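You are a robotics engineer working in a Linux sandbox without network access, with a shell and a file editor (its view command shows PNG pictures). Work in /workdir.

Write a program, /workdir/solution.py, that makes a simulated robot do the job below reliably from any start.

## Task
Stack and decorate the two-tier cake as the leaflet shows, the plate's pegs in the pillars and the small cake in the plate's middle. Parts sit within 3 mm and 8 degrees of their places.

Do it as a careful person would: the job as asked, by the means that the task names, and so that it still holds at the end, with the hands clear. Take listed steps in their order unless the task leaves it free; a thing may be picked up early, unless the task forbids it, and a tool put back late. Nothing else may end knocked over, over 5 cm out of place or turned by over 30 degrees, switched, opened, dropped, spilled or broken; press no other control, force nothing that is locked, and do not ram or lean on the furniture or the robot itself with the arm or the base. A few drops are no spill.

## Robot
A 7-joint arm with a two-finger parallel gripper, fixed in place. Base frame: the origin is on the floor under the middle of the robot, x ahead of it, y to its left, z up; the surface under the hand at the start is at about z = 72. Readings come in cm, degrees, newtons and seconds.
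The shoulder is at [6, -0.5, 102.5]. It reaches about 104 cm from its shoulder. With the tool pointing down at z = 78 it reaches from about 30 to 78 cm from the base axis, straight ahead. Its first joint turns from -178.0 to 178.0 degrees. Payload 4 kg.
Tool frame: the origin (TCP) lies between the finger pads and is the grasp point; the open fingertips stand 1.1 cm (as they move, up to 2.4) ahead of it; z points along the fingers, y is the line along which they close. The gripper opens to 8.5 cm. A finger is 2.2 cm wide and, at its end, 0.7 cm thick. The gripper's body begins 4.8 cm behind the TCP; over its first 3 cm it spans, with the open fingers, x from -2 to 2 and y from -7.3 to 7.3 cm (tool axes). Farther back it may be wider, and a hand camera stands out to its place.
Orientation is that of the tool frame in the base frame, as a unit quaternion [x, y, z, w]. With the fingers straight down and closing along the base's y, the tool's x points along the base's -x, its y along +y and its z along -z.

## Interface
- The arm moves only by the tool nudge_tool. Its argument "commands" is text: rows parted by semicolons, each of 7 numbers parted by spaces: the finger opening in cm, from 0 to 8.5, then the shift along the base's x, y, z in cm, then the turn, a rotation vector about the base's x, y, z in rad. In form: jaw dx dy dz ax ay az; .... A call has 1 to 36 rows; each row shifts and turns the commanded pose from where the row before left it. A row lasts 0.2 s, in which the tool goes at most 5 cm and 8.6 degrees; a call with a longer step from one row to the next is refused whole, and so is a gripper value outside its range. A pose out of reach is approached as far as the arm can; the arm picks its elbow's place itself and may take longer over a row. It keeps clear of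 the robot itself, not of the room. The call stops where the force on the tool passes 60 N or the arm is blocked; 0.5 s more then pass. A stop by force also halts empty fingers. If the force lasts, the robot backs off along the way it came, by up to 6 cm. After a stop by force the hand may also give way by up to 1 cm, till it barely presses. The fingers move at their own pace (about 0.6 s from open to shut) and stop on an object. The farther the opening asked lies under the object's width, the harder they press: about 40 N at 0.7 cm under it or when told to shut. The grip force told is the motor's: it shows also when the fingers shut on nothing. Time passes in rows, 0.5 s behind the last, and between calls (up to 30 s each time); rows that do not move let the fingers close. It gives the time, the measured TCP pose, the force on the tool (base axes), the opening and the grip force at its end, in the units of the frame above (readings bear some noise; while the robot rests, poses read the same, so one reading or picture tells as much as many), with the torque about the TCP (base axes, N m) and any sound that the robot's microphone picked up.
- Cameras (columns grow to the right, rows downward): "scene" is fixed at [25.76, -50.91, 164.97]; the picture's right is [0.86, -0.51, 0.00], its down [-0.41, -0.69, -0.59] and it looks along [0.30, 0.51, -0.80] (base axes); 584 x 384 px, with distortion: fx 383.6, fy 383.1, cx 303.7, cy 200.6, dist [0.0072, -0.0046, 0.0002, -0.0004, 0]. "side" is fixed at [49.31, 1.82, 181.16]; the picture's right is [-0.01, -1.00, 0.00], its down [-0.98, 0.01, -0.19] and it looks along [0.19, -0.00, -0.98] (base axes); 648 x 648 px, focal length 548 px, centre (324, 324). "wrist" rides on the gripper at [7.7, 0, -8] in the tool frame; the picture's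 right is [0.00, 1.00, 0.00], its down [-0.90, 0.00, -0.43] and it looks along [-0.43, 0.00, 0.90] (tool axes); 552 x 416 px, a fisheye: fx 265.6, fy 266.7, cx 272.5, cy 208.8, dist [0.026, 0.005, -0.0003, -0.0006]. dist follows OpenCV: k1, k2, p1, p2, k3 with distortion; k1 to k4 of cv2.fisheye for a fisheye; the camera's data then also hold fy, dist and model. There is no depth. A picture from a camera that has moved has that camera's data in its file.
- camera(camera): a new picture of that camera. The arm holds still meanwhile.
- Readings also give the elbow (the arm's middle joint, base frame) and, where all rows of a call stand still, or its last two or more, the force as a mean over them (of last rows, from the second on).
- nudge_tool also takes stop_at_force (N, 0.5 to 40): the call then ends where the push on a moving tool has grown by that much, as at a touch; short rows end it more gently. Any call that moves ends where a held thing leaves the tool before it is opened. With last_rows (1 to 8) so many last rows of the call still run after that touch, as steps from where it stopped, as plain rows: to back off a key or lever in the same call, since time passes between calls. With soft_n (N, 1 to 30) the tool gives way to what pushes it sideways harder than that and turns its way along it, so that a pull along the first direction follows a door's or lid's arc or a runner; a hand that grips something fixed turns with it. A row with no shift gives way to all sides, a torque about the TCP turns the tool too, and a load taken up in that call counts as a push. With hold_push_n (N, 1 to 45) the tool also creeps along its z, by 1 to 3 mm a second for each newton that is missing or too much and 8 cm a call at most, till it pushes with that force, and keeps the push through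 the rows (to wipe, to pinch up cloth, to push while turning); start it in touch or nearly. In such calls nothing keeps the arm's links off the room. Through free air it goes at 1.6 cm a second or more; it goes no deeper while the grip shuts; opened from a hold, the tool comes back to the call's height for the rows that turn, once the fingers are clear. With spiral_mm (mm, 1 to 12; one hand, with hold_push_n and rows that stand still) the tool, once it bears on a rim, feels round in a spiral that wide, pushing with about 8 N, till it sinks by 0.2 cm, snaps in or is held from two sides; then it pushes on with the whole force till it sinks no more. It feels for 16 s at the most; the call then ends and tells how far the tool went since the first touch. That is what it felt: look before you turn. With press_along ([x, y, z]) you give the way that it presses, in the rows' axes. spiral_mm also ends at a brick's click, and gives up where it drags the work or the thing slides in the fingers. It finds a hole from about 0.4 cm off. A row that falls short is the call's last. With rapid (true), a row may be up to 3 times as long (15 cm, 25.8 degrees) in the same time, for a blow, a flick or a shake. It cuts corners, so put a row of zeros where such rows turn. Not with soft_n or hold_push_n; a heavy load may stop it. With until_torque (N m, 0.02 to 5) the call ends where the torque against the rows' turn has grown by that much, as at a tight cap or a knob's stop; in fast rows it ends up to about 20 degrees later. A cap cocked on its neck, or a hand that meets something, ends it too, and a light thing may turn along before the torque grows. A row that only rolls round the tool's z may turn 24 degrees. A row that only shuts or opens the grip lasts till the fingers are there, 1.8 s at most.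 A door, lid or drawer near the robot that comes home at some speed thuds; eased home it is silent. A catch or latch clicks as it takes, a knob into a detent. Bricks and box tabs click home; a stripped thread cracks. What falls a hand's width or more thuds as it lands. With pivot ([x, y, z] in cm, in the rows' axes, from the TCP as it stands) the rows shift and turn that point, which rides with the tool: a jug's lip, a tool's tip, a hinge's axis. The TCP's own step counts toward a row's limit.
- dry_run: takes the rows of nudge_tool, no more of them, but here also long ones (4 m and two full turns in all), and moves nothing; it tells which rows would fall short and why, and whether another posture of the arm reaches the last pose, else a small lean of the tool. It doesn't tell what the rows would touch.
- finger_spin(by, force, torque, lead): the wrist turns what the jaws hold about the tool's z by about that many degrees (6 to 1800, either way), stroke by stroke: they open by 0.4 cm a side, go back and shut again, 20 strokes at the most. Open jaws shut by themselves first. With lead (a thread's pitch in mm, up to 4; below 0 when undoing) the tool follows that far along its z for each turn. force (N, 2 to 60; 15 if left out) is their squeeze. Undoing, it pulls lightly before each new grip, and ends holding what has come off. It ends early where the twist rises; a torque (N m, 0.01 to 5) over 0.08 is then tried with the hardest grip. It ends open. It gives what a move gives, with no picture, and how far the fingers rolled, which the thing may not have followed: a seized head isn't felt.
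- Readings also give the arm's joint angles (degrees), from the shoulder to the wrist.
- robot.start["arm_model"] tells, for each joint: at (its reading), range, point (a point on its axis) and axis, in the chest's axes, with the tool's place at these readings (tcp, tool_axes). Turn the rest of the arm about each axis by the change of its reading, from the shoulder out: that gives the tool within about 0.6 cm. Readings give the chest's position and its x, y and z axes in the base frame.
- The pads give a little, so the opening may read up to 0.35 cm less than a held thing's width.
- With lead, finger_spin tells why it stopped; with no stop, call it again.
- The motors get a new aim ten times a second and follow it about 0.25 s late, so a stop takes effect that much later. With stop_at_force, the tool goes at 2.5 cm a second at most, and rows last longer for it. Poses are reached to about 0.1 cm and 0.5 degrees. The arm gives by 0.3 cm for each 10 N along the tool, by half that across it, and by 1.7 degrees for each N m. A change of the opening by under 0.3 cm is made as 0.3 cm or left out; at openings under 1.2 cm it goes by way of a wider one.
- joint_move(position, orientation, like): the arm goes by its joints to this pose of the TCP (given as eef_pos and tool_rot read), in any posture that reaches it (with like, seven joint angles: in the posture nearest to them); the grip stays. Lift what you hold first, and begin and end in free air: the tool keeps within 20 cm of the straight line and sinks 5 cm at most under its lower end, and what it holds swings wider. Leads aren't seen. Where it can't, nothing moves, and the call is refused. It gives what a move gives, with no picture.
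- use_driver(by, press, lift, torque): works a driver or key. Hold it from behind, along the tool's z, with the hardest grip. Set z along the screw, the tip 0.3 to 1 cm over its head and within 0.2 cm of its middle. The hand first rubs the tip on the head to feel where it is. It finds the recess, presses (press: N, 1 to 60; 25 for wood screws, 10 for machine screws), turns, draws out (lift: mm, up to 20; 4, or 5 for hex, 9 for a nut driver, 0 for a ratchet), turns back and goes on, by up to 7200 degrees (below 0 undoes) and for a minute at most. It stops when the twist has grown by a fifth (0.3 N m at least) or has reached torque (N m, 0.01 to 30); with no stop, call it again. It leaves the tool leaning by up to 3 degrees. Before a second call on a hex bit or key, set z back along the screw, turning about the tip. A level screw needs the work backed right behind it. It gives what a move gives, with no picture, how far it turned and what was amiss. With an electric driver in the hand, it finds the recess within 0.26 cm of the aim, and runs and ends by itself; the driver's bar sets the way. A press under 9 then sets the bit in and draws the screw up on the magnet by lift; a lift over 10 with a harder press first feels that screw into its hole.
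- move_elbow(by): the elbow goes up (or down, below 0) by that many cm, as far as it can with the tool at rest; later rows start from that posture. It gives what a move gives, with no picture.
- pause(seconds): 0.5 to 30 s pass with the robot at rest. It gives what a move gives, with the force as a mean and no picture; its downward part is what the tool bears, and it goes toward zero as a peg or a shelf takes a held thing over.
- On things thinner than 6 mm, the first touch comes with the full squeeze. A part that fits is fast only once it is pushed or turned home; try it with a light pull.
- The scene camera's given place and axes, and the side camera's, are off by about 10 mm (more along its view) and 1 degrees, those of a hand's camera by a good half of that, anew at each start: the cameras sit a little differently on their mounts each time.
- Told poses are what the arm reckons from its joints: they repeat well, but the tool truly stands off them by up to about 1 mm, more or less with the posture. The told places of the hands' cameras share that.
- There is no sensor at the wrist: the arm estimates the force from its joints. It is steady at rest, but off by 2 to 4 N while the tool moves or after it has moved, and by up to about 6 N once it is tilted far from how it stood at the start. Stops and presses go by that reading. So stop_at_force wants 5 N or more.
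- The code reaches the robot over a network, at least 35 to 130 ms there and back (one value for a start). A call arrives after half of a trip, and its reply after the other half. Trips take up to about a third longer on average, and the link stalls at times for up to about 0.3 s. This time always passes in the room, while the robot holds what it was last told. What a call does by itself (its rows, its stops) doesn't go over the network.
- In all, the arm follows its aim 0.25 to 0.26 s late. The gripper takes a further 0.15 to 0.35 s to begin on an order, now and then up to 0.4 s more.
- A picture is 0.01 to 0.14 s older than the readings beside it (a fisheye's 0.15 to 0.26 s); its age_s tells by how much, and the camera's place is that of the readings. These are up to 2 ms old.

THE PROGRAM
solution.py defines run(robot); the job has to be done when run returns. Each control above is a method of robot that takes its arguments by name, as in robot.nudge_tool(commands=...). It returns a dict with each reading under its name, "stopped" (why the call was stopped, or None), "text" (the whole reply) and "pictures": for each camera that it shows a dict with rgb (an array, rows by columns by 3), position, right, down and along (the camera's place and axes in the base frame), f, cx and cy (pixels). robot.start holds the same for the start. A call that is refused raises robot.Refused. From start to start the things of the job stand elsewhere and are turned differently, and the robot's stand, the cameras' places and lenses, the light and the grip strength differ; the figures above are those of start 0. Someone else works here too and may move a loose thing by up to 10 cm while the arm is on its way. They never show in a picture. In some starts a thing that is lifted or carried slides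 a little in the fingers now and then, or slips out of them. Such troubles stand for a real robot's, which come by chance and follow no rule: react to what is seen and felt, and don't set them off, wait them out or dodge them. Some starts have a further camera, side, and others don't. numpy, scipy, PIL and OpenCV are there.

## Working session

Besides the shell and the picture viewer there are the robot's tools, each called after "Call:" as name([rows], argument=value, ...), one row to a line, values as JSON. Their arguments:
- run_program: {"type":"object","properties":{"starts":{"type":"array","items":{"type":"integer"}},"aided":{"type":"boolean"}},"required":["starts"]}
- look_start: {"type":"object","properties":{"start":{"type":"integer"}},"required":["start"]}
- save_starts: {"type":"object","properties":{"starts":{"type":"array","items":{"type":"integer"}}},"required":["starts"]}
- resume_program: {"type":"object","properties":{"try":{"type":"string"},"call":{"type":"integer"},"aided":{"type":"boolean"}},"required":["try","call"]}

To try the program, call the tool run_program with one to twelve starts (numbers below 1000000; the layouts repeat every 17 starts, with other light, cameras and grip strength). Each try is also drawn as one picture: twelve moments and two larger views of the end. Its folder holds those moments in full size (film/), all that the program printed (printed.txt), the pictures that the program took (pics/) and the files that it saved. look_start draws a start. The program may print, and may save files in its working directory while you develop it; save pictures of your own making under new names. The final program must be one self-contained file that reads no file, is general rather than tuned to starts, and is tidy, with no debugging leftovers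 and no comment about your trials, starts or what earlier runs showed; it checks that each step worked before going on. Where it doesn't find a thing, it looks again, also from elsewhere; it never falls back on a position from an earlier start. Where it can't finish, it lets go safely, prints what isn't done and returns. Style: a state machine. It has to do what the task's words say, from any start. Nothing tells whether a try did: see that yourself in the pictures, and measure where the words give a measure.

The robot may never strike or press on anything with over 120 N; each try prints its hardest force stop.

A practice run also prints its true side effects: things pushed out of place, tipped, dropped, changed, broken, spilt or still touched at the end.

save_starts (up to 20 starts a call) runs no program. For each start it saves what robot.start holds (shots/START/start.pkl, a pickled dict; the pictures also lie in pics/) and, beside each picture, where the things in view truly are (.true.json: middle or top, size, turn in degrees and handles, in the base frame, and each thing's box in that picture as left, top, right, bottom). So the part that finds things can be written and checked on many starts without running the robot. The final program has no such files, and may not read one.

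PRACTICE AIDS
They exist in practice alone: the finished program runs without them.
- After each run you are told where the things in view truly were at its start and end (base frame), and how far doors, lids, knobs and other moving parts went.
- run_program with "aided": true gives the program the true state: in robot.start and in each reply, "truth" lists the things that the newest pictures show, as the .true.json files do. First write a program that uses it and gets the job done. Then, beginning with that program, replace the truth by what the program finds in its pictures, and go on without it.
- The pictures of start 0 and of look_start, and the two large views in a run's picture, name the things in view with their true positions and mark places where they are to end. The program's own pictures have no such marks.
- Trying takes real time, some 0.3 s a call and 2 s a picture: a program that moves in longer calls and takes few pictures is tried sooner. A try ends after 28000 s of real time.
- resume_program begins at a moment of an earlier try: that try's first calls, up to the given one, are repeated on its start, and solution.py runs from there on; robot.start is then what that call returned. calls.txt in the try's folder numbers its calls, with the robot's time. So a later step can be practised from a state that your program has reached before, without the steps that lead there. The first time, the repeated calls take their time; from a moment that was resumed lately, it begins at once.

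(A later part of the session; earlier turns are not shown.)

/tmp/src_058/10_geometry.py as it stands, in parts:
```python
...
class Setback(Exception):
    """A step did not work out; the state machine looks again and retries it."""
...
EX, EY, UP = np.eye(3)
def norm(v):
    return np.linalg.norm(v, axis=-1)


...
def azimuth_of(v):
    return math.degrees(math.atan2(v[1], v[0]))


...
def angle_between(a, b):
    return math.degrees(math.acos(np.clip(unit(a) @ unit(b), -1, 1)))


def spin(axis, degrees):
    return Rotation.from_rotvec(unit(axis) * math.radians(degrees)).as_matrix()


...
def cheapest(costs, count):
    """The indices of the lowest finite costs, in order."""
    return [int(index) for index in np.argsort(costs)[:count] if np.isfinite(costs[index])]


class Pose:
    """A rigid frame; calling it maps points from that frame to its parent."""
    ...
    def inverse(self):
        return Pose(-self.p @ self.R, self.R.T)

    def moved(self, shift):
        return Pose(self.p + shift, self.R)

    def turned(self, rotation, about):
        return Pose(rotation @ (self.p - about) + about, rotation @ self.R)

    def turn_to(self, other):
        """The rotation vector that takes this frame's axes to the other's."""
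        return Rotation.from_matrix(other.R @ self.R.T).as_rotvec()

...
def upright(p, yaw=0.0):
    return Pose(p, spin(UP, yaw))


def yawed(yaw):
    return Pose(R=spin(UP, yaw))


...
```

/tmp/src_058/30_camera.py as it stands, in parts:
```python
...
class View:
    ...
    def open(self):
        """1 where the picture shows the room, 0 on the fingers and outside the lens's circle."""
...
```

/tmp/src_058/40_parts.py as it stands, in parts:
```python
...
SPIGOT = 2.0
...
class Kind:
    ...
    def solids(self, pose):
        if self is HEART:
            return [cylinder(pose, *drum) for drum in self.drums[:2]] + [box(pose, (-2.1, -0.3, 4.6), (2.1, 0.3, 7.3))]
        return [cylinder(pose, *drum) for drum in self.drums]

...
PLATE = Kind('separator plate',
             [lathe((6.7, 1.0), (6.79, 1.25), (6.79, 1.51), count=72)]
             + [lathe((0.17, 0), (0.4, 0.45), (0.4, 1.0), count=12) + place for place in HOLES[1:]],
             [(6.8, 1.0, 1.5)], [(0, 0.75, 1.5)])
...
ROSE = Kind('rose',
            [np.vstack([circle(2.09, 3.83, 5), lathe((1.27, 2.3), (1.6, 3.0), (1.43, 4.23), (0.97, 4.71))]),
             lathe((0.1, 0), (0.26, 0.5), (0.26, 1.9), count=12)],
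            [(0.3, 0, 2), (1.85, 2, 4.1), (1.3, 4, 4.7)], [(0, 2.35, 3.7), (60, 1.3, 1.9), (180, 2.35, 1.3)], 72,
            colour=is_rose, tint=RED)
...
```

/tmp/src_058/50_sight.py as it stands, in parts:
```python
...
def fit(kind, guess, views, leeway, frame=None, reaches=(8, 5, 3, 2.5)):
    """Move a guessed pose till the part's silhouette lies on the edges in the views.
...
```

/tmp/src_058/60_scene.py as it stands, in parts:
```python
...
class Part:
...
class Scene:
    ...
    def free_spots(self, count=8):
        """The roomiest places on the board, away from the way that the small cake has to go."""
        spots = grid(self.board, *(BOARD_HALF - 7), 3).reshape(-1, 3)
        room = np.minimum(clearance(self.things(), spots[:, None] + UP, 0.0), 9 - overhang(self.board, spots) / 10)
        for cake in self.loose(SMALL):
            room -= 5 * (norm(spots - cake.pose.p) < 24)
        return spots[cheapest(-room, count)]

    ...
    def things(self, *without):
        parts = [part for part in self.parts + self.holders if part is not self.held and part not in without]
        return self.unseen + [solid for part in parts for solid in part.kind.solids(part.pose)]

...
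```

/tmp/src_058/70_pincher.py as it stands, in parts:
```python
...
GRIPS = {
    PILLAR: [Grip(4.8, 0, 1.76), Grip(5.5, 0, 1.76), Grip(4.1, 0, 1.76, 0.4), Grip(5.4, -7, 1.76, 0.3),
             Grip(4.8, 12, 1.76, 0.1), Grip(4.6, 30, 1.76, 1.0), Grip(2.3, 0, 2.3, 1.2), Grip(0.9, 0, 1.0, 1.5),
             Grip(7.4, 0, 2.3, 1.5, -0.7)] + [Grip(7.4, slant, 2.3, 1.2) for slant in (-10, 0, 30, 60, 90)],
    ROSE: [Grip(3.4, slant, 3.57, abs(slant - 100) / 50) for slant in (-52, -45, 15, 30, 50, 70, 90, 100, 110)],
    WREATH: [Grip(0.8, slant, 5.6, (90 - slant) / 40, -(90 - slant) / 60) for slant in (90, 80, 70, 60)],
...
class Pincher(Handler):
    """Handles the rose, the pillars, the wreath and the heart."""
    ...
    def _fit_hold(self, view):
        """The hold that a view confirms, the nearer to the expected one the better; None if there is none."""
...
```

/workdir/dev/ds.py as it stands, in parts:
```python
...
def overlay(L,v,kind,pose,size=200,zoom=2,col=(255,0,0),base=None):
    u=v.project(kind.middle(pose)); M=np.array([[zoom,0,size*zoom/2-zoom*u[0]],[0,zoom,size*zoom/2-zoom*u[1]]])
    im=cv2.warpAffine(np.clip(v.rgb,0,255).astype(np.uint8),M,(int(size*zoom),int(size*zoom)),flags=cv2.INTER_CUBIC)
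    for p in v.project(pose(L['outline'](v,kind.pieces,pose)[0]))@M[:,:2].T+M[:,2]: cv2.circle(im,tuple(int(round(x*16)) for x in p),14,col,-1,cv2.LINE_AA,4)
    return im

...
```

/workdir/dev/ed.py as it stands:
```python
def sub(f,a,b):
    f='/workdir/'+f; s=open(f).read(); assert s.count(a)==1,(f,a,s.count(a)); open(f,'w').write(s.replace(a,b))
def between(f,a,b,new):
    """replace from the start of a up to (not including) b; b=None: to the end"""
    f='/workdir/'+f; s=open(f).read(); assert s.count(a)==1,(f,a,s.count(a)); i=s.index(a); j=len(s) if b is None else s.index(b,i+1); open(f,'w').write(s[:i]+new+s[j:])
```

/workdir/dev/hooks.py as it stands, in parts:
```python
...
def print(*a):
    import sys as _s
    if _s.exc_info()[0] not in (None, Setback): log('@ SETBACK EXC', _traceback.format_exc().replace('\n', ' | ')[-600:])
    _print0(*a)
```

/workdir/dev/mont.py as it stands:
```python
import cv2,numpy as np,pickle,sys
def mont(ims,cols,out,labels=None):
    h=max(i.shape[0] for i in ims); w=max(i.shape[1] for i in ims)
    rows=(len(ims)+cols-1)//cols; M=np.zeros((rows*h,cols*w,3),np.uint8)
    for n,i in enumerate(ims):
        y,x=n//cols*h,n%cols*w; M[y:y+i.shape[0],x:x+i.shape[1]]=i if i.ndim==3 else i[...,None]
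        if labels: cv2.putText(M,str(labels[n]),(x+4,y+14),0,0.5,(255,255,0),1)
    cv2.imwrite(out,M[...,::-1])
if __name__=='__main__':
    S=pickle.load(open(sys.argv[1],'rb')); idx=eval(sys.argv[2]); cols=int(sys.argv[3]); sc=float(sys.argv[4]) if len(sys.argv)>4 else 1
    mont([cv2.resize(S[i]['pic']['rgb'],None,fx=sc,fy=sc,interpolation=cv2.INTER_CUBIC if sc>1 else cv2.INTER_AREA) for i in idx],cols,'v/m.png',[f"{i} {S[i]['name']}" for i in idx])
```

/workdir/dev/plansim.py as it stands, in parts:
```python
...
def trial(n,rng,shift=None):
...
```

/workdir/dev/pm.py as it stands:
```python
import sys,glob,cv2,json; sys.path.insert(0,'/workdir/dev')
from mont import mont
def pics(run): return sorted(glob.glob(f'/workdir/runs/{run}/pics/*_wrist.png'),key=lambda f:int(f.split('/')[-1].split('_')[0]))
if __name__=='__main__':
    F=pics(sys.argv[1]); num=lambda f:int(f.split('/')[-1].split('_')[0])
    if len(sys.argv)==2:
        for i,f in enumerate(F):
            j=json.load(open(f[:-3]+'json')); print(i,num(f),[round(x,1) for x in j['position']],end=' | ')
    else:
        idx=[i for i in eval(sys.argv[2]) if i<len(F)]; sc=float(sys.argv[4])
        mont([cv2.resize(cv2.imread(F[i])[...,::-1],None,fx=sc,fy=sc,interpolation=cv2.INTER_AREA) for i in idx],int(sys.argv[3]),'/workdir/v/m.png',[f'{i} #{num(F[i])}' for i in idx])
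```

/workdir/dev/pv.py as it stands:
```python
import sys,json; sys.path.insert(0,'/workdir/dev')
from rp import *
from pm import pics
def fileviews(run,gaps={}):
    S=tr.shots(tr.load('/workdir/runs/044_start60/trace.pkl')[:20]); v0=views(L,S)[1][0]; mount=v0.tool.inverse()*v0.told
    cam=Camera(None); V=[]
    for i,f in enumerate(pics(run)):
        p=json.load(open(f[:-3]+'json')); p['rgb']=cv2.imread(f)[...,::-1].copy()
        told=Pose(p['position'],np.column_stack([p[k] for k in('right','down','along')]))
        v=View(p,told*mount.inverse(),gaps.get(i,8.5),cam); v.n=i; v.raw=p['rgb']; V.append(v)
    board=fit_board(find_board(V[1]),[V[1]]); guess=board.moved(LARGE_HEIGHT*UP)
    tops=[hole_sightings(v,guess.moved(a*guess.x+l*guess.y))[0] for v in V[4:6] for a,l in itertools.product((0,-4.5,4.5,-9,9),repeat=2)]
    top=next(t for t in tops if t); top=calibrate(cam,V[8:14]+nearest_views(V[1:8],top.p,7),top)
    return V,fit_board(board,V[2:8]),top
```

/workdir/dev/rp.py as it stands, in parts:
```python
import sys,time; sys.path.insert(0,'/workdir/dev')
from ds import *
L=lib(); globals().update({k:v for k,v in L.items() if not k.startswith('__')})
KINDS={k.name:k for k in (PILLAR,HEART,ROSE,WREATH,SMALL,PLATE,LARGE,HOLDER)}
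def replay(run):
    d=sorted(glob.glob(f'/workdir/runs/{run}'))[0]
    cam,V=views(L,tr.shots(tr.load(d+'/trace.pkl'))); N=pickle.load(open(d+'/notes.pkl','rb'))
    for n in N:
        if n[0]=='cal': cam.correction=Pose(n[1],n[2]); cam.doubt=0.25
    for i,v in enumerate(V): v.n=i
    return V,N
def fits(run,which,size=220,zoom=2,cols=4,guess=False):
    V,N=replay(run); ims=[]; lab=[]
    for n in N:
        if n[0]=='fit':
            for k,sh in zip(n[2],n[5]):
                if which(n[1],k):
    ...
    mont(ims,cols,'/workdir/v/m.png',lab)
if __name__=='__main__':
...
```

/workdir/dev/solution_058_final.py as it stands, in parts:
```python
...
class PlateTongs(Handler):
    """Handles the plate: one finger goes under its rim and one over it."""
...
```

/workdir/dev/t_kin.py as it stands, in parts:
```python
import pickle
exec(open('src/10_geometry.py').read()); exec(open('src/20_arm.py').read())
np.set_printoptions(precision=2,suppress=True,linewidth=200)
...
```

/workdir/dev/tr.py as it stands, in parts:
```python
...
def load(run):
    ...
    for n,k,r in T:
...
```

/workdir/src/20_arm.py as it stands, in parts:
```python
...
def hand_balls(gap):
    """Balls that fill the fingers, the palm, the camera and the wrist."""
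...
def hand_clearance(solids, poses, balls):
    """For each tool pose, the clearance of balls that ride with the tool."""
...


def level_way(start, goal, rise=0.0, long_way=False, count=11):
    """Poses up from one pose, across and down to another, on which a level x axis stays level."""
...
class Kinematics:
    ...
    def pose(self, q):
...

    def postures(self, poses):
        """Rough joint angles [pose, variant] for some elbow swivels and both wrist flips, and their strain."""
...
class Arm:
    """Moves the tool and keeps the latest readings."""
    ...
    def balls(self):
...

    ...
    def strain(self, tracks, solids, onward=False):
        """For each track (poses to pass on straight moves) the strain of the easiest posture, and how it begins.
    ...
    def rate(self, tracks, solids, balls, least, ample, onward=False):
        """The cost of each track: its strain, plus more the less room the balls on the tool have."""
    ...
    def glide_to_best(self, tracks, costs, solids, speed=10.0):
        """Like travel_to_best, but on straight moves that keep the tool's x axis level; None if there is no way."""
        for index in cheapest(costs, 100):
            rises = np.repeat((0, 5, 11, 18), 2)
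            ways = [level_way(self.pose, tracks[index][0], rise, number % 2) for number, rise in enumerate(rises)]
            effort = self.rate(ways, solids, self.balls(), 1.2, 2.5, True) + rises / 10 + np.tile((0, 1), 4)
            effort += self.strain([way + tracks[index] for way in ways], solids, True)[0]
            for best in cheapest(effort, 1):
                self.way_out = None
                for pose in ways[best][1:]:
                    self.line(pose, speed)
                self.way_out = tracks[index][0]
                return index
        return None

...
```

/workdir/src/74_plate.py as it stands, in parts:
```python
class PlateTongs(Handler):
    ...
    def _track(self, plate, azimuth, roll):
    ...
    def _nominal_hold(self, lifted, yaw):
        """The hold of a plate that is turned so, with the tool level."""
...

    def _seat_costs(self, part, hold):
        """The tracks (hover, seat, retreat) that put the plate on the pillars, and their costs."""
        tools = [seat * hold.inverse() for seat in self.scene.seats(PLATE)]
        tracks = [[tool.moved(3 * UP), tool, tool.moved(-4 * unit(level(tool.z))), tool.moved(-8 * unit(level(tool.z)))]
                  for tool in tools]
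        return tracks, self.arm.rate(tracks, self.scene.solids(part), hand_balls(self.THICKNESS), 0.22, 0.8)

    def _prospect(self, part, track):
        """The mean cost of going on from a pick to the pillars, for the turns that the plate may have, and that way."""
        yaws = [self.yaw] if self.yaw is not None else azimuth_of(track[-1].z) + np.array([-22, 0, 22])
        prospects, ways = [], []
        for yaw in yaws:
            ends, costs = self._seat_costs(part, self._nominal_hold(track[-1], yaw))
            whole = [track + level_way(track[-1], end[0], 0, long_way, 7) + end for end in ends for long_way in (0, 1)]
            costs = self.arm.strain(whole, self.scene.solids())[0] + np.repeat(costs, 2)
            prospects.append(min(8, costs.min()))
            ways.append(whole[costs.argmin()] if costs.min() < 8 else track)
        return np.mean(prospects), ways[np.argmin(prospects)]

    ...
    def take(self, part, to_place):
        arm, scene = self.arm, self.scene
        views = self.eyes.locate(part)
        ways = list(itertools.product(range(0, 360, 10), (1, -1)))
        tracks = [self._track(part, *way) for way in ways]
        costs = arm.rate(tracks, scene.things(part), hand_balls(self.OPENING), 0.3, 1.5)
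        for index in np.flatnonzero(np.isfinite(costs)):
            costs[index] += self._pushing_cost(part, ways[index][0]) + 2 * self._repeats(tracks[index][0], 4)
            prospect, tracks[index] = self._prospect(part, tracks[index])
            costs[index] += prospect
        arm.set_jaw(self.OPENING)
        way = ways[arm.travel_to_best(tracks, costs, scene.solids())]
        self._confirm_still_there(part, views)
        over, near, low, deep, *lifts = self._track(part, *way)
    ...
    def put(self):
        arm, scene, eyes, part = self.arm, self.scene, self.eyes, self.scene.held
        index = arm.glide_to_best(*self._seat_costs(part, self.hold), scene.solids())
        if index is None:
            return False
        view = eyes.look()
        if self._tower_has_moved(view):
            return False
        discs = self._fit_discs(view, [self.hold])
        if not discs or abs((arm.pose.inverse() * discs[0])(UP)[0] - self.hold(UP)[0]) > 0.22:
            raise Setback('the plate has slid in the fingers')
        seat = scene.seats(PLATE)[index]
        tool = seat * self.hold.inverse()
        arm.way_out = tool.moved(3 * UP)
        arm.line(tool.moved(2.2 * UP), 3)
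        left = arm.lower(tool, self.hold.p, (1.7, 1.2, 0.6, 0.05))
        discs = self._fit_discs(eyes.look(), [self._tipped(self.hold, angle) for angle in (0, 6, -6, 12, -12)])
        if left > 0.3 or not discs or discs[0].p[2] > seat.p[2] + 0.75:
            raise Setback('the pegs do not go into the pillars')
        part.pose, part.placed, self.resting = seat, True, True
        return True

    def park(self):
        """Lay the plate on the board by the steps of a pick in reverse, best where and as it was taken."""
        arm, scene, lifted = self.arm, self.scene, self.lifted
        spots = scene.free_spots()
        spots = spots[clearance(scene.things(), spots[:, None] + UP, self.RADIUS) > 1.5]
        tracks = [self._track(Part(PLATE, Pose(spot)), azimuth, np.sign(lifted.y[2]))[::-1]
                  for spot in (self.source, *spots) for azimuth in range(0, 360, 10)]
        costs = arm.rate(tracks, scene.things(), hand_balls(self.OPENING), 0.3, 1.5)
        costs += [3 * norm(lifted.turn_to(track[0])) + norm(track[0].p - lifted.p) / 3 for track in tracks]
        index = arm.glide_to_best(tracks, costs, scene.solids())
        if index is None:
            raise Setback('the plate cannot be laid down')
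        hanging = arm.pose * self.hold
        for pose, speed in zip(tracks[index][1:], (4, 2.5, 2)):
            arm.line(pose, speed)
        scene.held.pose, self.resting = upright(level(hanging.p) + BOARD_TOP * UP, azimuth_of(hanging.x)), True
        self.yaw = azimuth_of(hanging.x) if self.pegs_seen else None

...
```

```bash
cd /workdir; cat > /tmp/c.py <<'E'
import sys; sys.path.insert(0,'/workdir/dev')
from plansim import *
g=Arm.glide_to_best
def gl(s,tracks,costs,solids,*a):
    r=g(s,tracks,costs,solids,*a)
    if r is None and len(tracks)>4:
        q,st=s.kinematics.postures([s.pose])
        print('  FAIL n',len(tracks),np.isfinite(costs).sum(),'pose',s.pose.p,'az %.0f'%azimuth_of(s.pose.z),'y',s.pose.y,'clear',hand_clearance(solids,[s.pose],s.balls()),'q',np.degrees(s.q).round(),'strain here',s.strain([[s.pose]],solids,True)[0])
        print('   variants',st[0],norm(q[0]-s.q))
        for i in cheapest(costs,3):
            for rise in (0,5):
                w=level_way(s.pose,tracks[i][0],rise); q,st=s.kinematics.postures(w)
                print('    to',tracks[i][0].p,rise,'clear %.2f'%hand_clearance(solids,w,s.balls()).min(),'able',[''.join('x' if np.isfinite(v) else '.' for v in st[:,k]) for k in range(10) if np.isfinite(st[0,k])])
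    return r
Arm.glide_to_best=gl
for n in (1,3,13):
    rng=np.random.default_rng(n); print(n,[trial(n,rng) for _ in range(8 if n<13 else 4)])
E
python3 /tmp/c.py
```

```text
  FAIL n 2380 1366 pose [36.59 12.31 84.46] az -30 y [-0.  0.  1.] clear [-0.38] q [  82.   75.    0.  129.   70.   81. -112.] strain here [0.26]
   variants [0.26 0.43 0.4  0.66 0.46 0.59 0.9  1.3   inf  inf] [0.   5.27 0.54 5.27 0.53 5.37 1.09 5.44 1.04 5.55]
    to [37.91 22.58 91.31] 0 clear -0.38 able ['xxxxxxxxxxxxxxx', 'xxxxxxxxxxxxxxx', 'xxxxxxxxxxxxxxx', 'xxxxxxxxxxxxxxx', 'xxxxxxxxxxxxxxx', 'xxxxxxxxxxxxxxx', 'xxxxxxxxxxxxxxx', 'xxxxxxxxxxx....']
    to [37.91 22.58 91.31] 5 clear -0.38 able ['xxxxxxxxxxxxxxx', 'xxxxxxxxxxxxxxx', 'xxxxxxxxxxxxxxx', 'xxxxxxxxxxxxxxx', 'xxxxxxxxxxxxxxx', 'xxxxxxxxxxxxxxx', 'xxxxxxxxxxxxxxx', 'xxxxxxxxxxx....']
    to [38.03 26.58 91.31] 0 clear -0.38 able ['xxxxxxxxxxxxxxx', 'xxxxxxxxxxxxxxx', 'xxxxxxxxxxxxxxx', 'xxxxxxxxxxxxxxx', 'xxxxxxxxxxxxxxx', 'xxxxxxxxxxxxxxx', 'xxxxxxxxxxxxxxx', 'xxxxxxxxxxx....']
    to [38.03 26.58 91.31] 5 clear -0.38 able ['xxxxxxxxxxxxxxx', 'xxxxxxxxxxxxxxx', 'xxxxxxxxxxxxxxx', 'xxxxxxxxxxxxxxx', 'xxxxxxxxxxxxxxx', 'xxxxxxxxxxxxxxx', 'xxxxxxxxxxxxxxx', 'xxxxxxxxxxx....']
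    to [36.9  25.14 94.31] 0 clear -0.38 able ['xxxxxxxxxxxxxxx', 'xxxxxxxxxxxxxxx', 'xxxxxxxxxxxxxxx', 'xxxxxxxxxxxxxxx', 'xxxxxxxxxxxxxxx', 'xxxxxxxxxxxxxxx', 'xxxxxxxxxxxxxxx', 'xxxxxxxxxxx....']
    to [36.9  25.14 94.31] 5 clear -0.38 able ['xxxxxxxxxxxxxxx', 'xxxxxxxxxxxxxxx', 'xxxxxxxxxxxxxxx', 'xxxxxxxxxxxxxxx', 'xxxxxxxxxxxxxxx', 'xxxxxxxxxxxxxxx', 'xxxxxxxxxxxxxxx', 'xxxxxxxxxxx....']
1 ['Y', 'pY', 'pY', 'pY', 'Y', 'Y', 'pY', 'p[the plate cannot be shown to the camera]']
  FAIL n 2380 1362 pose [39.1  14.9  84.46] az -20 y [0. 0. 1.] clear [-0.19] q [  81.   77.    0.  132. -100.  -85.   62.] strain here [0.84]
   variants [0.4  0.45 0.57 0.65 0.62 0.64 1.08 1.24  inf  inf] [5.34 0.   5.09 0.53 5.6  0.52 4.84 1.05 5.88 1.03]
    to [36.66 22.61 91.31] 0 clear -0.19 able ['xxxxxxxxxxxxxxx', 'xxxxxxxxxxxxxxx', 'xxxxxxxxxxxxxxx', 'xxxxxxxxxxxxxxx', 'xxxxxxxxxxxxxxx', 'xxxxxxxxxxxxxxx', 'xxxxxxxxxxxxxxx', 'xxxxxxxxxxx....']
    to [36.66 22.61 91.31] 5 clear -0.19 able ['xxxxxxxxxxxxxxx', 'xxxxxxxxxxxxxxx', 'xxxxxxxxxxxxxxx', 'xxxxxxxxxxxxxxx', 'xxxxxxxxxxxxxxx', 'xxxxxxxxxxxxxxx', 'xxxxxxxxxxxxxxx', 'xxxxxxxxxxx....']
    to [36.66 26.61 91.31] 0 clear -0.19 able ['xxxxxxxxxxxxxxx', 'xxxxxxxxxxxxxxx', 'xxxxxxxxxxxxxxx', 'xxxxxxxxxxxxxxx', 'xxxxxxxxxxxxxxx', 'xxxxxxxxxxxxxxx', 'xxxxxxxxxxxxxxx', 'xxxxxxxxxxx....']
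    to [36.66 26.61 91.31] 5 clear -0.19 able ['xxxxxxxxxxxxxxx', 'xxxxxxxxxxxxxxx', 'xxxxxxxxxxxxxxx', 'xxxxxxxxxxxxxxx', 'xxxxxxxxxxxxxxx', 'xxxxxxxxxxxxxxx', 'xxxxxxxxxxxxxxx', 'xxxxxxxxxxx....']
    to [40.66 26.6  91.31] 0 clear -0.19 able ['xxxxxxxxxxxxxxx', 'xxxxxxxxxxxxxxx', 'xxxxxxxxxxxxxxx', 'xxxxxxxxxxxxxxx', 'xxxxxxxxxxxxxxx', 'xxxxxxxxxxxxxxx', 'xxxxxxxxxxxxxxx', 'xxxxxxxxxxx....']
    to [40.66 26.6  91.31] 5 clear -0.19 able ['xxxxxxxxxxxxxxx', 'xxxxxxxxxxxxxxx', 'xxxxxxxxxxxxxxx', 'xxxxxxxxxxxxxxx', 'xxxxxxxxxxxxxxx', 'xxxxxxxxxxxxxxx', 'xxxxxxxxxxxxxxx', 'xxxxxxxxxx.x...']
3 ['Y', 'pY', 'pY', 'Y', 'Y', 'pY', 'p[the plate cannot be shown to the camera]', 'pY']
  FAIL n 2380 1412 pose [34.36 18.12 84.46] az -40 y [ 0.  0. -1.] clear [0.51] q [ 83.  71.   0. 111.  57.  88.  88.] strain here [0.15]
   variants [0.15 0.51 0.31 0.78 0.37 0.69 0.85 1.58  inf  inf] [0.   5.41 0.55 5.27 0.54 5.62 1.11 5.22 1.05 5.89]
    to [30.97 16.82 91.31] 0 clear 0.51 able ['xxxxxxxxxxxxxxx', 'xxxxxxxxxxxxxxx', 'xxxxxxxxxxxxxxx', 'xxxxxxxxxxxxxxx', 'xxxxxxxxxxxxxxx', 'xxxxxxxxxxxxxxx', 'xxxxxxxxxxxxxxx', 'xxxxxxxxxxxx...']
    to [30.97 16.82 91.31] 5 clear 0.51 able ['xxxxxxxxxxxxxxx', 'xxxxxxxxxxxxxxx', 'xxxxxxxxxxxxxxx', 'xxxxxxxxxxxxxxx', 'xxxxxxxxxxxxxxx', 'xxxxxxxxxxxxxxx', 'xxxxxxxxxxxx..x', 'xxxxxxxxxxxxx..']
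    to [34.96 16.88 91.31] 0 clear 0.51 able ['xxxxxxxxxxxxxxx', 'xxxxxxxxxxxxxxx', 'xxxxxxxxxxxxxxx', 'xxxxxxxxxxxxxxx', 'xxxxxxxxxxxxxxx', 'xxxxxxxxxxxxxxx', 'xxxxxxxxxxxx...', 'xxxxxxxxxxxx...']
    to [34.96 16.88 91.31] 5 clear 0.51 able ['xxxxxxxxxxxxxxx', 'xxxxxxxxxxxxxxx', 'xxxxxxxxxxxxxxx', 'xxxxxxxxxxxxxxx', 'xxxxxxxxxxxxxxx', 'xxxxxxxxxxxxxxx', 'xxxxxxxxxxxx...', 'xxxxxxxxxxxxx..']
    to [26.97 16.77 91.31] 0 clear 0.51 able ['xxxxxxxxxxxxxxx', 'xxxxxxxxxxxxxxx', 'xxxxxxxxxxxxxxx', 'xxxxxxxxxxxxxxx', 'xxxxxxxxxxxxxxx', 'xxxxxxxxxxxxxxx', 'xxxxxxxxxxxxxxx', 'xxxxxxxxxxxx...']
    to [26.97 16.77 91.31] 5 clear 0.51 able ['xxxxxxxxxxxxxxx', 'xxxxxxxxxxxxxxx', 'xxxxxxxxxxxxxxx', 'xxxxxxxxxxxxxxx', 'xxxxxxxxxxxxxxx', 'xxxxxxxxxxxxxxx', 'xxxxxxxxxxxxxxx', 'xxxxxxxxxxxxx..']
13 ['Y', 'pY', 'pY', 'pp[the plate cannot be shown to the camera]']
```

```bash
cd /workdir; python3 - <<'E'
import sys; sys.path.insert(0,'dev')
from ed import *
f='src/74_plate.py'
sub(f,"    def _seat_costs(self, part, hold):",'''    def _track_costs(self, part, tracks):
        """The costs of the steps of picks; at their ends there has to be room to carry the plate on."""
        hand, ends = hand_balls(self.OPENING), [track[-1] for track in tracks]
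        laden = np.vstack([hand, PLATE.balls(self._nominal_hold(ends[0], 0))])
        roomy = hand_clearance(self.scene.solids(part), ends, laden) > 1.5
        return np.where(roomy, self.arm.rate(tracks, self.scene.things(part), hand, 0.3, 1.5), np.inf)

    def _seat_costs(self, part, hold):''')
sub(f,"costs = arm.rate(tracks, scene.things(part), hand_balls(self.OPENING), 0.3, 1.5)","costs = self._track_costs(part, tracks)")
between(f,"        tracks = [self._track(Part(PLATE","        if index is None:\n            raise Setback('the plate cannot be laid",'''        picks = [self._track(Part(PLATE, Pose(spot)), azimuth, np.sign(lifted.y[2]))
                 for spot in (self.source, *spots) for azimuth in range(0, 360, 10)]
        tracks, costs = [pick[::-1] for pick in picks], self._track_costs(scene.held, picks)
        costs += [3 * norm(lifted.turn_to(track[0])) + norm(track[0].p - lifted.p) / 3 for track in tracks]
        index = arm.glide_to_best(tracks, costs, scene.solids())
''')
sub('src/20_arm.py',"""            effort = self.rate(ways, solids, self.balls(), 1.2, 2.5, True) + rises / 10 + np.tile((0, 1), 4)
            effort += self.strain([way + tracks[index] for way in ways], solids, True)[0]
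""","""            effort = self.rate([way[1:] for way in ways], solids, self.balls(), 1.2, 2.5, True) + rises / 10
            effort += self.strain([way + tracks[index] for way in ways], solids, True)[0] + np.tile((0, 1), 4)
""")
E
(OMP_NUM_THREADS=1 python3 dev/plansim.py "range(0,17,2)" 10 > /tmp/e.txt 2>&1 &) ; OMP_NUM_THREADS=1 timeout 570 python3 dev/plansim.py "range(1,17,2)" 10;  cat /tmp/e.txt
```

```text
1 Y pY pY pY Y Y pY ppY pY pY 67s
3 Y pY pY Y Y pY ppY pY pY Y 62s
5 pY Y Y pY Y pY Y Y pY Y 48s
7 Y Y pY Y pY pY pY pY pppp pY 63s
9 pY pY Y Y pY pY pY Y Y Y 51s
11 Y Y pppY Y Y Y pY Y Y pY 50s
13 Y pY pY ppY pY Y pY pY pY Y 61s
15 pY pY Y pY Y pY pY pY pY pppY 66s
0 pY pY Y pY pY pY Y pY pY Y 78s
2 pY pY Y Y Y pY pY pY pY pY 60s
4 pY pY Y pY ppY Y Y pY pY pY 66s
6 Y pY Y Y Y Y pY Y pY pY 45s
8 pY pY Y pY Y Y Y Y pY Y 46s
10 pY ppY ppY Y Y pY Y pY Y pY 66s
12 pY Y pY Y pY pY pY Y pY pY 58s
```

```bash
cd /workdir; cat /tmp/e.txt | tail -2; md5sum solution.py dev/solution_058_final.py; cat > /tmp/d.py <<'E'
import sys; sys.path.insert(0,'/workdir/dev')
from plansim import *
LOG=[]
tb=Arm.travel_to_best
def t(s,tracks,costs,solids):
    i=tb(s,tracks,costs,solids)
    if len(tracks)==72: LOG.append('pick az %.0f cost %.1f (n<8: %d) at %s'%(azimuth_of(tracks[i][0].z),costs[i],(np.array(costs)<8).sum(),tracks[i][3].p.round()))
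    return i
Arm.travel_to_best=t
put=PlateTongs.put
def p(s):
    tr_,c=s._seat_costs(s.scene.held,s.hold); LOG.append('   seats '+' '.join('%.0f:%.1f'%(azimuth_of(x[1].z),y) for x,y in zip(tr_,c))); return put(s)
PlateTongs.put=p
for n,k in ((7,9),(11,3),(10,3)):
    rng=np.random.default_rng(n)
    for _ in range(k):
        LOG.clear(); r=trial(n,rng)
        if r.startswith('pp'): print(n,r); print('\n'.join(LOG))
E
python3 /tmp/d.py
```

```text
14 pY pY pY pY pY Y Y Y pY Y 52s
16 Y pY pY Y pY pY Y pY Y Y 48s
e4e5d0c6b5850b3a6388d0946e2f96a2  solution.py
e4e5d0c6b5850b3a6388d0946e2f96a2  dev/solution_058_final.py
7 pppp
pick az -50 cost 5.9 (n<8: 14) at [47. 27. 76.]
   seats -129:inf -39:inf 51:inf 141:inf
pick az -70 cost 3.9 (n<8: 2) at [50. 27. 76.]
   seats -148:inf -58:inf 32:inf 122:inf
pick az -50 cost 8.2 (n<8: 0) at [48. 25. 76.]
   seats -127:inf -37:inf 53:inf 143:inf
pick az -30 cost 8.3 (n<8: 0) at [47. 23. 76.]
   seats -106:inf -16:inf 74:inf 164:inf
11 pppY
pick az -50 cost 3.9 (n<8: 12) at [52. 21. 76.]
   seats -129:inf -39:inf 51:inf 141:inf
pick az -50 cost 8.3 (n<8: 0) at [52. 21. 76.]
   seats -126:inf -36:inf 54:inf 144:inf
pick az -70 cost 8.3 (n<8: 0) at [55. 21. 76.]
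   seats -142:inf -52:inf 38:inf 128:inf
pick az -20 cost 1.9 (n<8: 4) at [51. 16. 76.]
   seats -93:0.9 -3:inf 87:inf 177:inf
10 ppY
pick az -50 cost 4.1 (n<8: 14) at [43. 29. 76.]
   seats -142:inf -52:inf 38:inf 128:inf
pick az -30 cost 2.5 (n<8: 6) at [42. 26. 76.]
   seats -120:inf -30:inf 60:inf 150:inf
pick az -40 cost 2.7 (n<8: 4) at [44. 27. 76.]
   seats -129:inf -39:1.9 51:inf 141:inf
10 ppY
pick az -40 cost 4.1 (n<8: 14) at [41. 34. 76.]
   seats -133:inf -43:inf 47:inf 137:inf
pick az -30 cost 2.4 (n<8: 2) at [41. 32. 76.]
   seats -118:inf -28:inf 62:inf 152:inf
pick az -40 cost 4.3 (n<8: 2) at [42. 33. 76.]
   seats -127:inf -37:1.6 53:inf 143:inf
```

```bash
cd /workdir; python3 - <<'E'
import sys; sys.path.insert(0,'dev')
from ed import *
f='src/74_plate.py'
sub(f,"        yaws = [self.yaw] if self.yaw is not None else azimuth_of(track[-1].z) + np.array([-22, 0, 22])\n",
"        middle, spread = (azimuth_of(track[-1].z), 22) if self.yaw is None else (self.yaw, 4)\n")
sub(f,"        for yaw in yaws:\n","        for yaw in (middle - spread, middle, middle + spread):\n")
between(f,"    def park(self):","        spots = scene.free_spots()",'''    def _better_turn(self):
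        """By how many degrees the plate should be turned in the hand to go well on the pillars."""
        turns = np.arange(-45, 45, 5)
        costs = [min(8, *self._seat_costs(self.scene.held, self.hold * yawed(turn))[1]) for turn in turns]
        return turns[np.argmin(sum(np.roll(costs, step) for step in (-1, 0, 1)) + np.abs(turns) / 15)]

    def park(self):
        """Lay the plate back by the steps of a pick in reverse, turned half-way to a better hold; else elsewhere."""
        arm, scene = self.arm, self.scene
        turn = self._better_turn() / 2 if self.pegs_seen else 0
        lifted = self.lifted.turned(spin(UP, turn), self.source)
''')
E
(OMP_NUM_THREADS=1 timeout 560 python3 dev/plansim.py "(7,10,11,13)" 14 > /tmp/e.txt 2>&1 &) ; OMP_NUM_THREADS=1 timeout 560 python3 dev/plansim.py "(15,5,1,0)" 14; sleep 5; cat /tmp/e.txt
```

```text
15 pY pY Y pY Y pY pY pY pY pY Y pY pY pY 100s
5 pY Y Y pY Y pY Y Y pY Y pY pY Y pY 78s
1 Y pY pY pY Y Y pY ppY pY pY pY Y pY pY 100s
0 pY pY Y pY pY pY Y pY pY Y Y pY pY Y 119s
7 Y Y pY Y pY pY pY pY pY pY pY Y pY pY 96s
10 pY pY pY pY pY Y Y pY pY Y pY Y Y pY 96s
11 Y Y pY Y Y Y pY Y Y pY pY pY pY Y 80s
13 Y pY pY ppY pY Y pY pY pY Y Y pY Y Y 97s
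```

```bash
cd /workdir; python3 - <<'E'
import sys; sys.path.insert(0,'/workdir/dev')
from pm import *
ims=[];lab=[]
for r in ('056_start110','057_start115','058_start122'):
    F=pics(r)
    for i in (17,18,19,20):
        ims.append(cv2.resize(cv2.imread(F[i])[150:400,150:400,::-1],None,fx=1.5,fy=1.5,interpolation=cv2.INTER_CUBIC)); j=json.load(open(F[i][:-3]+'json'))
        lab.append(f'{r[-3:]} {i}'); print(r,i,[round(x,2) for x in j['position']],[round(x,2) for x in j['along']])
mont(ims,4,'/workdir/v/m.png',lab)
E
for r in 056_start110 057_start115 058_start122; do awk '$4=="camera"{n++} n>=19 && n<=20 {printf "%s:%s:%s ", $1,$2,substr($4,1,3)}' runs/$r/calls.txt | cut -c1-260; echo; done
grep -l "SETBACK the rose does not go in" runs/*/log.txt; grep -c "== put rose" runs/04[2-9]*/log.txt runs/05*/log.txt | awk -F: '{s+=$2} END{print s}'
```

```text
056_start110 17 [50.83, -42.41, 93.72] [-0.28, 0.51, -0.81]
056_start110 18 [58.53, -5.35, 96.77] [-0.34, 0.08, -0.94]
056_start110 19 [58.54, -5.37, 92.58] [-0.34, 0.08, -0.94]
056_start110 20 [58.56, -5.37, 92.55] [-0.34, 0.08, -0.94]
057_start115 17 [57.5, -33.09, 88.67] [-0.57, 0.09, -0.82]
057_start115 18 [63.77, -8.55, 94.28] [-0.58, -0.07, -0.82]
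057_start115 19 [63.31, -8.57, 90.2] [-0.57, -0.07, -0.82]
057_start115 20 [57.77, -28.33, 88.81] [-0.58, -0.07, -0.81]
058_start122 17 [67.98, -26.14, 88.6] [-0.48, -0.33, -0.81]
058_start122 18 [59.15, -5.78, 96.52] [-0.34, -0.09, -0.94]
058_start122 19 [59.34, -5.84, 92.62] [-0.34, -0.08, -0.94]
058_start122 20 [65.27, -32.85, 91.01] [-0.35, -0.08, -0.94]
98:147.9:cam 99:149.2:pau 100:149.2:cam 101:150.9:nud 102:151.9:pau 103:153.7:joi 104:155.3:joi 105:156.4:joi 106:157.2:nud 107:158.2:pau 

96:139.1:cam 97:140.7:nud 98:141.8:pau 99:143.6:joi 100:145.5:joi 101:146.9:joi 102:147.6:nud 103:148.7:pau 104:148.7:cam 105:150.1:nud 106:151.1:pau 107:152.7:joi 108:153.5:nud 109:154.5:pau 

102:158.5:cam 103:160.1:nud 104:161.1:pau 105:163.2:joi 106:165.7:joi 107:167.0:joi 108:167.8:nud 109:168.8:pau 110:168.8:cam 111:170.7:joi 112:172.9:joi 113:174.1:joi 114:174.8:nud 115:176.0:nud 116:177.6:nud 117:178.7:nud 118:179.9:nud 119:180.9:pau 120:182.

runs/026_start4/log.txt
runs/027_start3/log.txt
runs/027_start4/log.txt
runs/034_start3/log.txt
29
```

View /workdir/v/m.png

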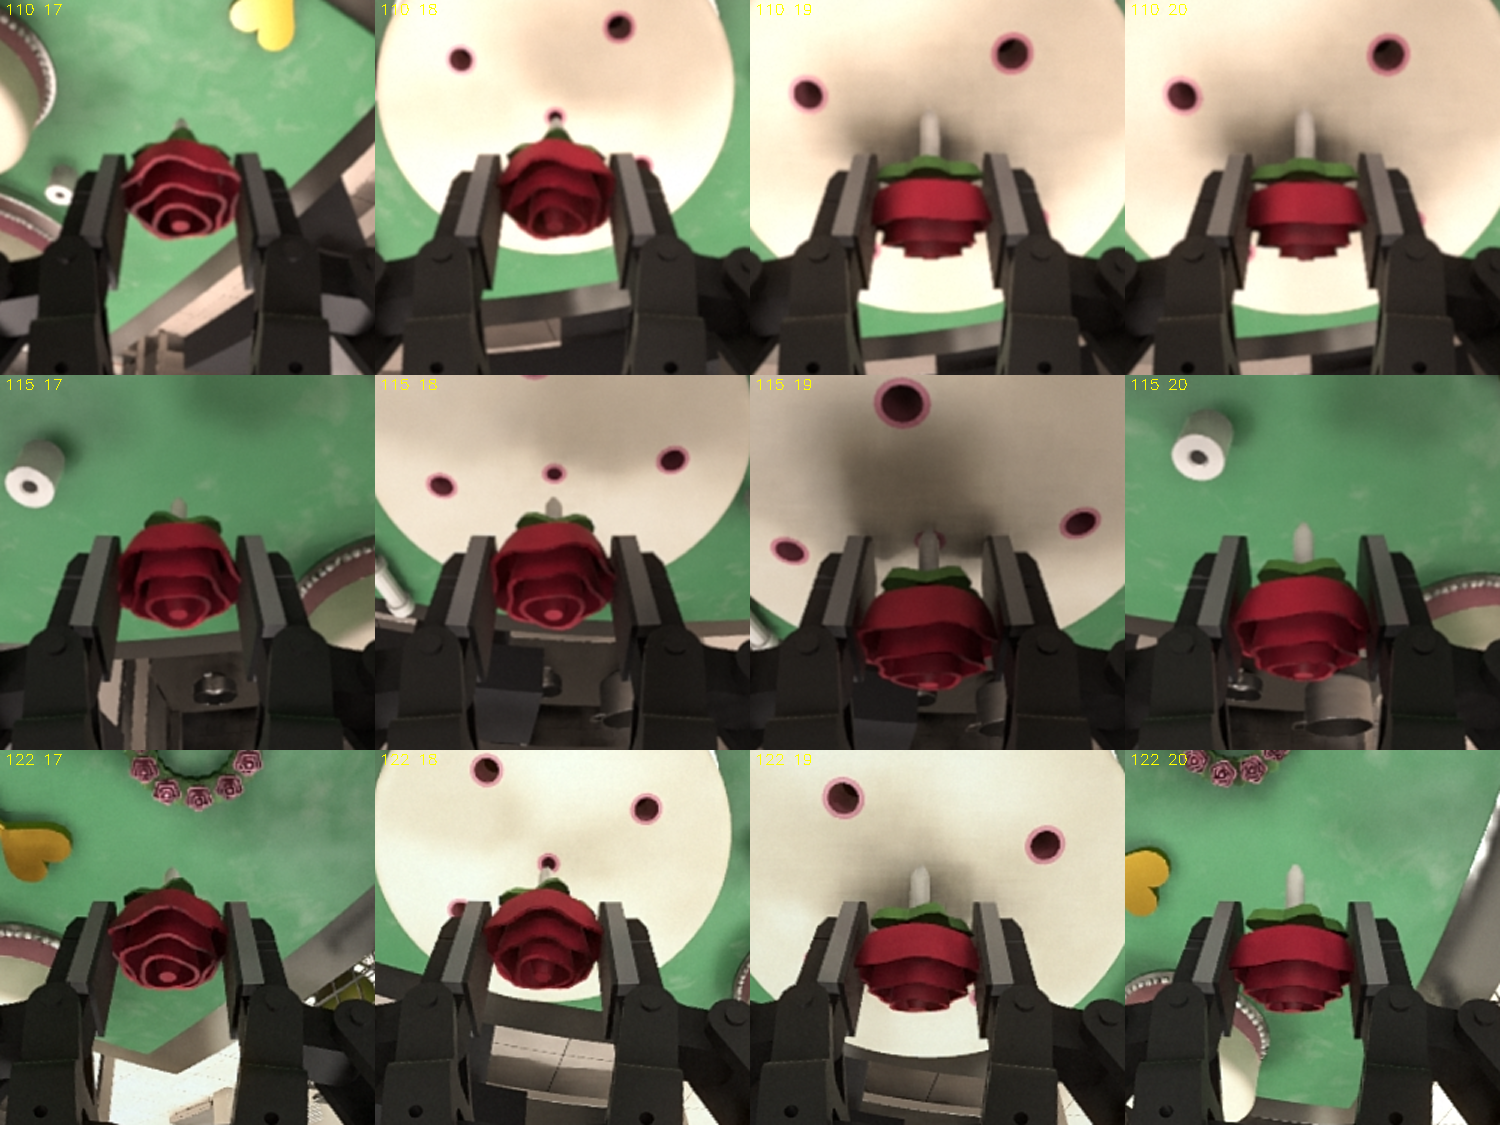

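```bash
cd /workdir; cat > /tmp/f.py <<'E'
import sys; sys.path.insert(0,'/workdir/dev')
from pv import *
import types
ims=[];lab=[]; out={}
for r,after in (('056_start110',21),('057_start115',20),('058_start122',20)):
    V,board,top=fileviews(r,{i:3.5 for i in range(17,24)})
    h=Pincher(None,types.SimpleNamespace(held=Part(ROSE,Pose())),None)
    best=None
    for g in GRIPS[ROSE]:
      if g.slant>=70:
        for turn in (0,):
            # slant from the hover picture
            pass
    tilt=angle_between(V[18].tool.z,-UP); sl=90-tilt*np.sign(-V[18].tool.x[2]*-1); 
    seat=upright(top.p-SPIGOT*UP,0)
    print(r,'hover tool z',V[18].tool.z,'x',V[18].tool.x,'end tool',V[19].tool.p)
    used=V[19].tool.inverse()*seat.moved(0.1*UP); print('  hold used (tip, z)',used.p,used.z)
    h.grip=GRIPS[ROSE][5]
    cands=[]
    for yaw in range(0,72,12):
        h.hold=used*yawed(yaw); f=h._fit_hold(V[17])
        if f is not None:
            sh=fit(ROSE,V[17].tool*f,[V[17]],np.full(6,1e-4),reaches=(2.5,))[1][0]; cands.append((sh,f)); print('   yaw',yaw,'share %.2f'%sh,'tip',f.p,'z',f.z)
    f=max(cands,key=lambda c:c[0])[1]
    for k in (17,18): ims.append(overlay(L,V[k],ROSE,V[k].tool*used,110,4,(0,0,255))); lab.append(f'{r[-3:]} {k} used')
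    h.hold=f; g=h._fit_hold(V[after]); print('  after',g and (g.p,g.z))
    ims.append(overlay(L,V[after],ROSE,V[after].tool*(g or f),110,4,(0,0,255))); lab.append(f'{after} {g is not None}')
    out[r]=([(V[k].raw,(V[k].tool.p,V[k].tool.R)) for k in (17,18,after)],(f.p,f.R))
mont(ims,3,'/workdir/v/m.png',lab)
E
python3 /tmp/f.py
```

```text
056_start110 hover tool z [ 0.09 -0.02 -1.  ] x [ 0.97 -0.23  0.09] end tool [51.81 -3.75 83.9 ]
  hold used (tip, z) [-0.51 -0.04  5.06] [ 0.09  0.   -1.  ]
   yaw 0 share 0.91 tip [-0.66 -0.03  5.46] z [ 0.09  0.   -1.  ]
   yaw 12 share 0.89 tip [-0.62 -0.06  5.4 ] z [ 0.09  0.01 -1.  ]
   yaw 24 share 0.91 tip [-0.66 -0.03  5.46] z [ 0.09  0.   -1.  ]
   yaw 36 share 0.91 tip [-0.63 -0.04  5.43] z [ 0.09  0.01 -1.  ]
   yaw 48 share 0.87 tip [-0.65 -0.07  5.45] z [ 0.09  0.02 -1.  ]
   yaw 60 share 0.91 tip [-0.63 -0.04  5.43] z [ 0.09  0.01 -1.  ]
  after None
057_start115 hover tool z [-0.17 -0.01 -0.98] x [ 0.98  0.13 -0.17] end tool [54.43 -9.66 83.63]
  hold used (tip, z) [0.58 0.07 4.75] [-0.17 -0.01 -0.98]
   yaw 0 share 0.81 tip [0.56 0.04 4.97] z [-0.18 -0.01 -0.98]
   yaw 12 share 0.81 tip [0.55 0.05 4.94] z [-0.16 -0.02 -0.99]
   yaw 24 share 0.81 tip [0.55 0.04 4.96] z [-0.17 -0.01 -0.99]
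   yaw 36 share 0.81 tip [0.55 0.05 4.94] z [-0.16 -0.02 -0.99]
   yaw 48 share 0.81 tip [0.55 0.04 4.96] z [-0.17 -0.01 -0.99]
   yaw 60 share 0.81 tip [0.55 0.05 4.94] z [-0.16 -0.02 -0.99]
  after None
058_start122 hover tool z [ 0.08  0.02 -1.  ] x [0.97 0.24 0.08] end tool [52.53 -7.41 84.  ]
  hold used (tip, z) [-0.48  0.08  5.14] [ 0.08 -0.01 -1.  ]
   yaw 0 share 0.86 tip [-0.44  0.07  5.13] z [ 0.07 -0.01 -1.  ]
   yaw 12 share 0.91 tip [-0.49  0.06  5.14] z [ 0.09 -0.01 -1.  ]
   yaw 24 share 0.86 tip [-0.44  0.07  5.13] z [ 0.07 -0.01 -1.  ]
   yaw 36 share 0.91 tip [-0.49  0.06  5.14] z [ 0.09 -0.01 -1.  ]
   yaw 48 share 0.89 tip [-0.53  0.06  5.16] z [ 0.09 -0.01 -1.  ]
   yaw 60 share 0.89 tip [-0.52  0.04  5.14] z [ 0.09 -0.01 -1.  ]
  after (array([1.63, 0.04, 3.45]), array([-0.68, -0.01, -0.73]))
```

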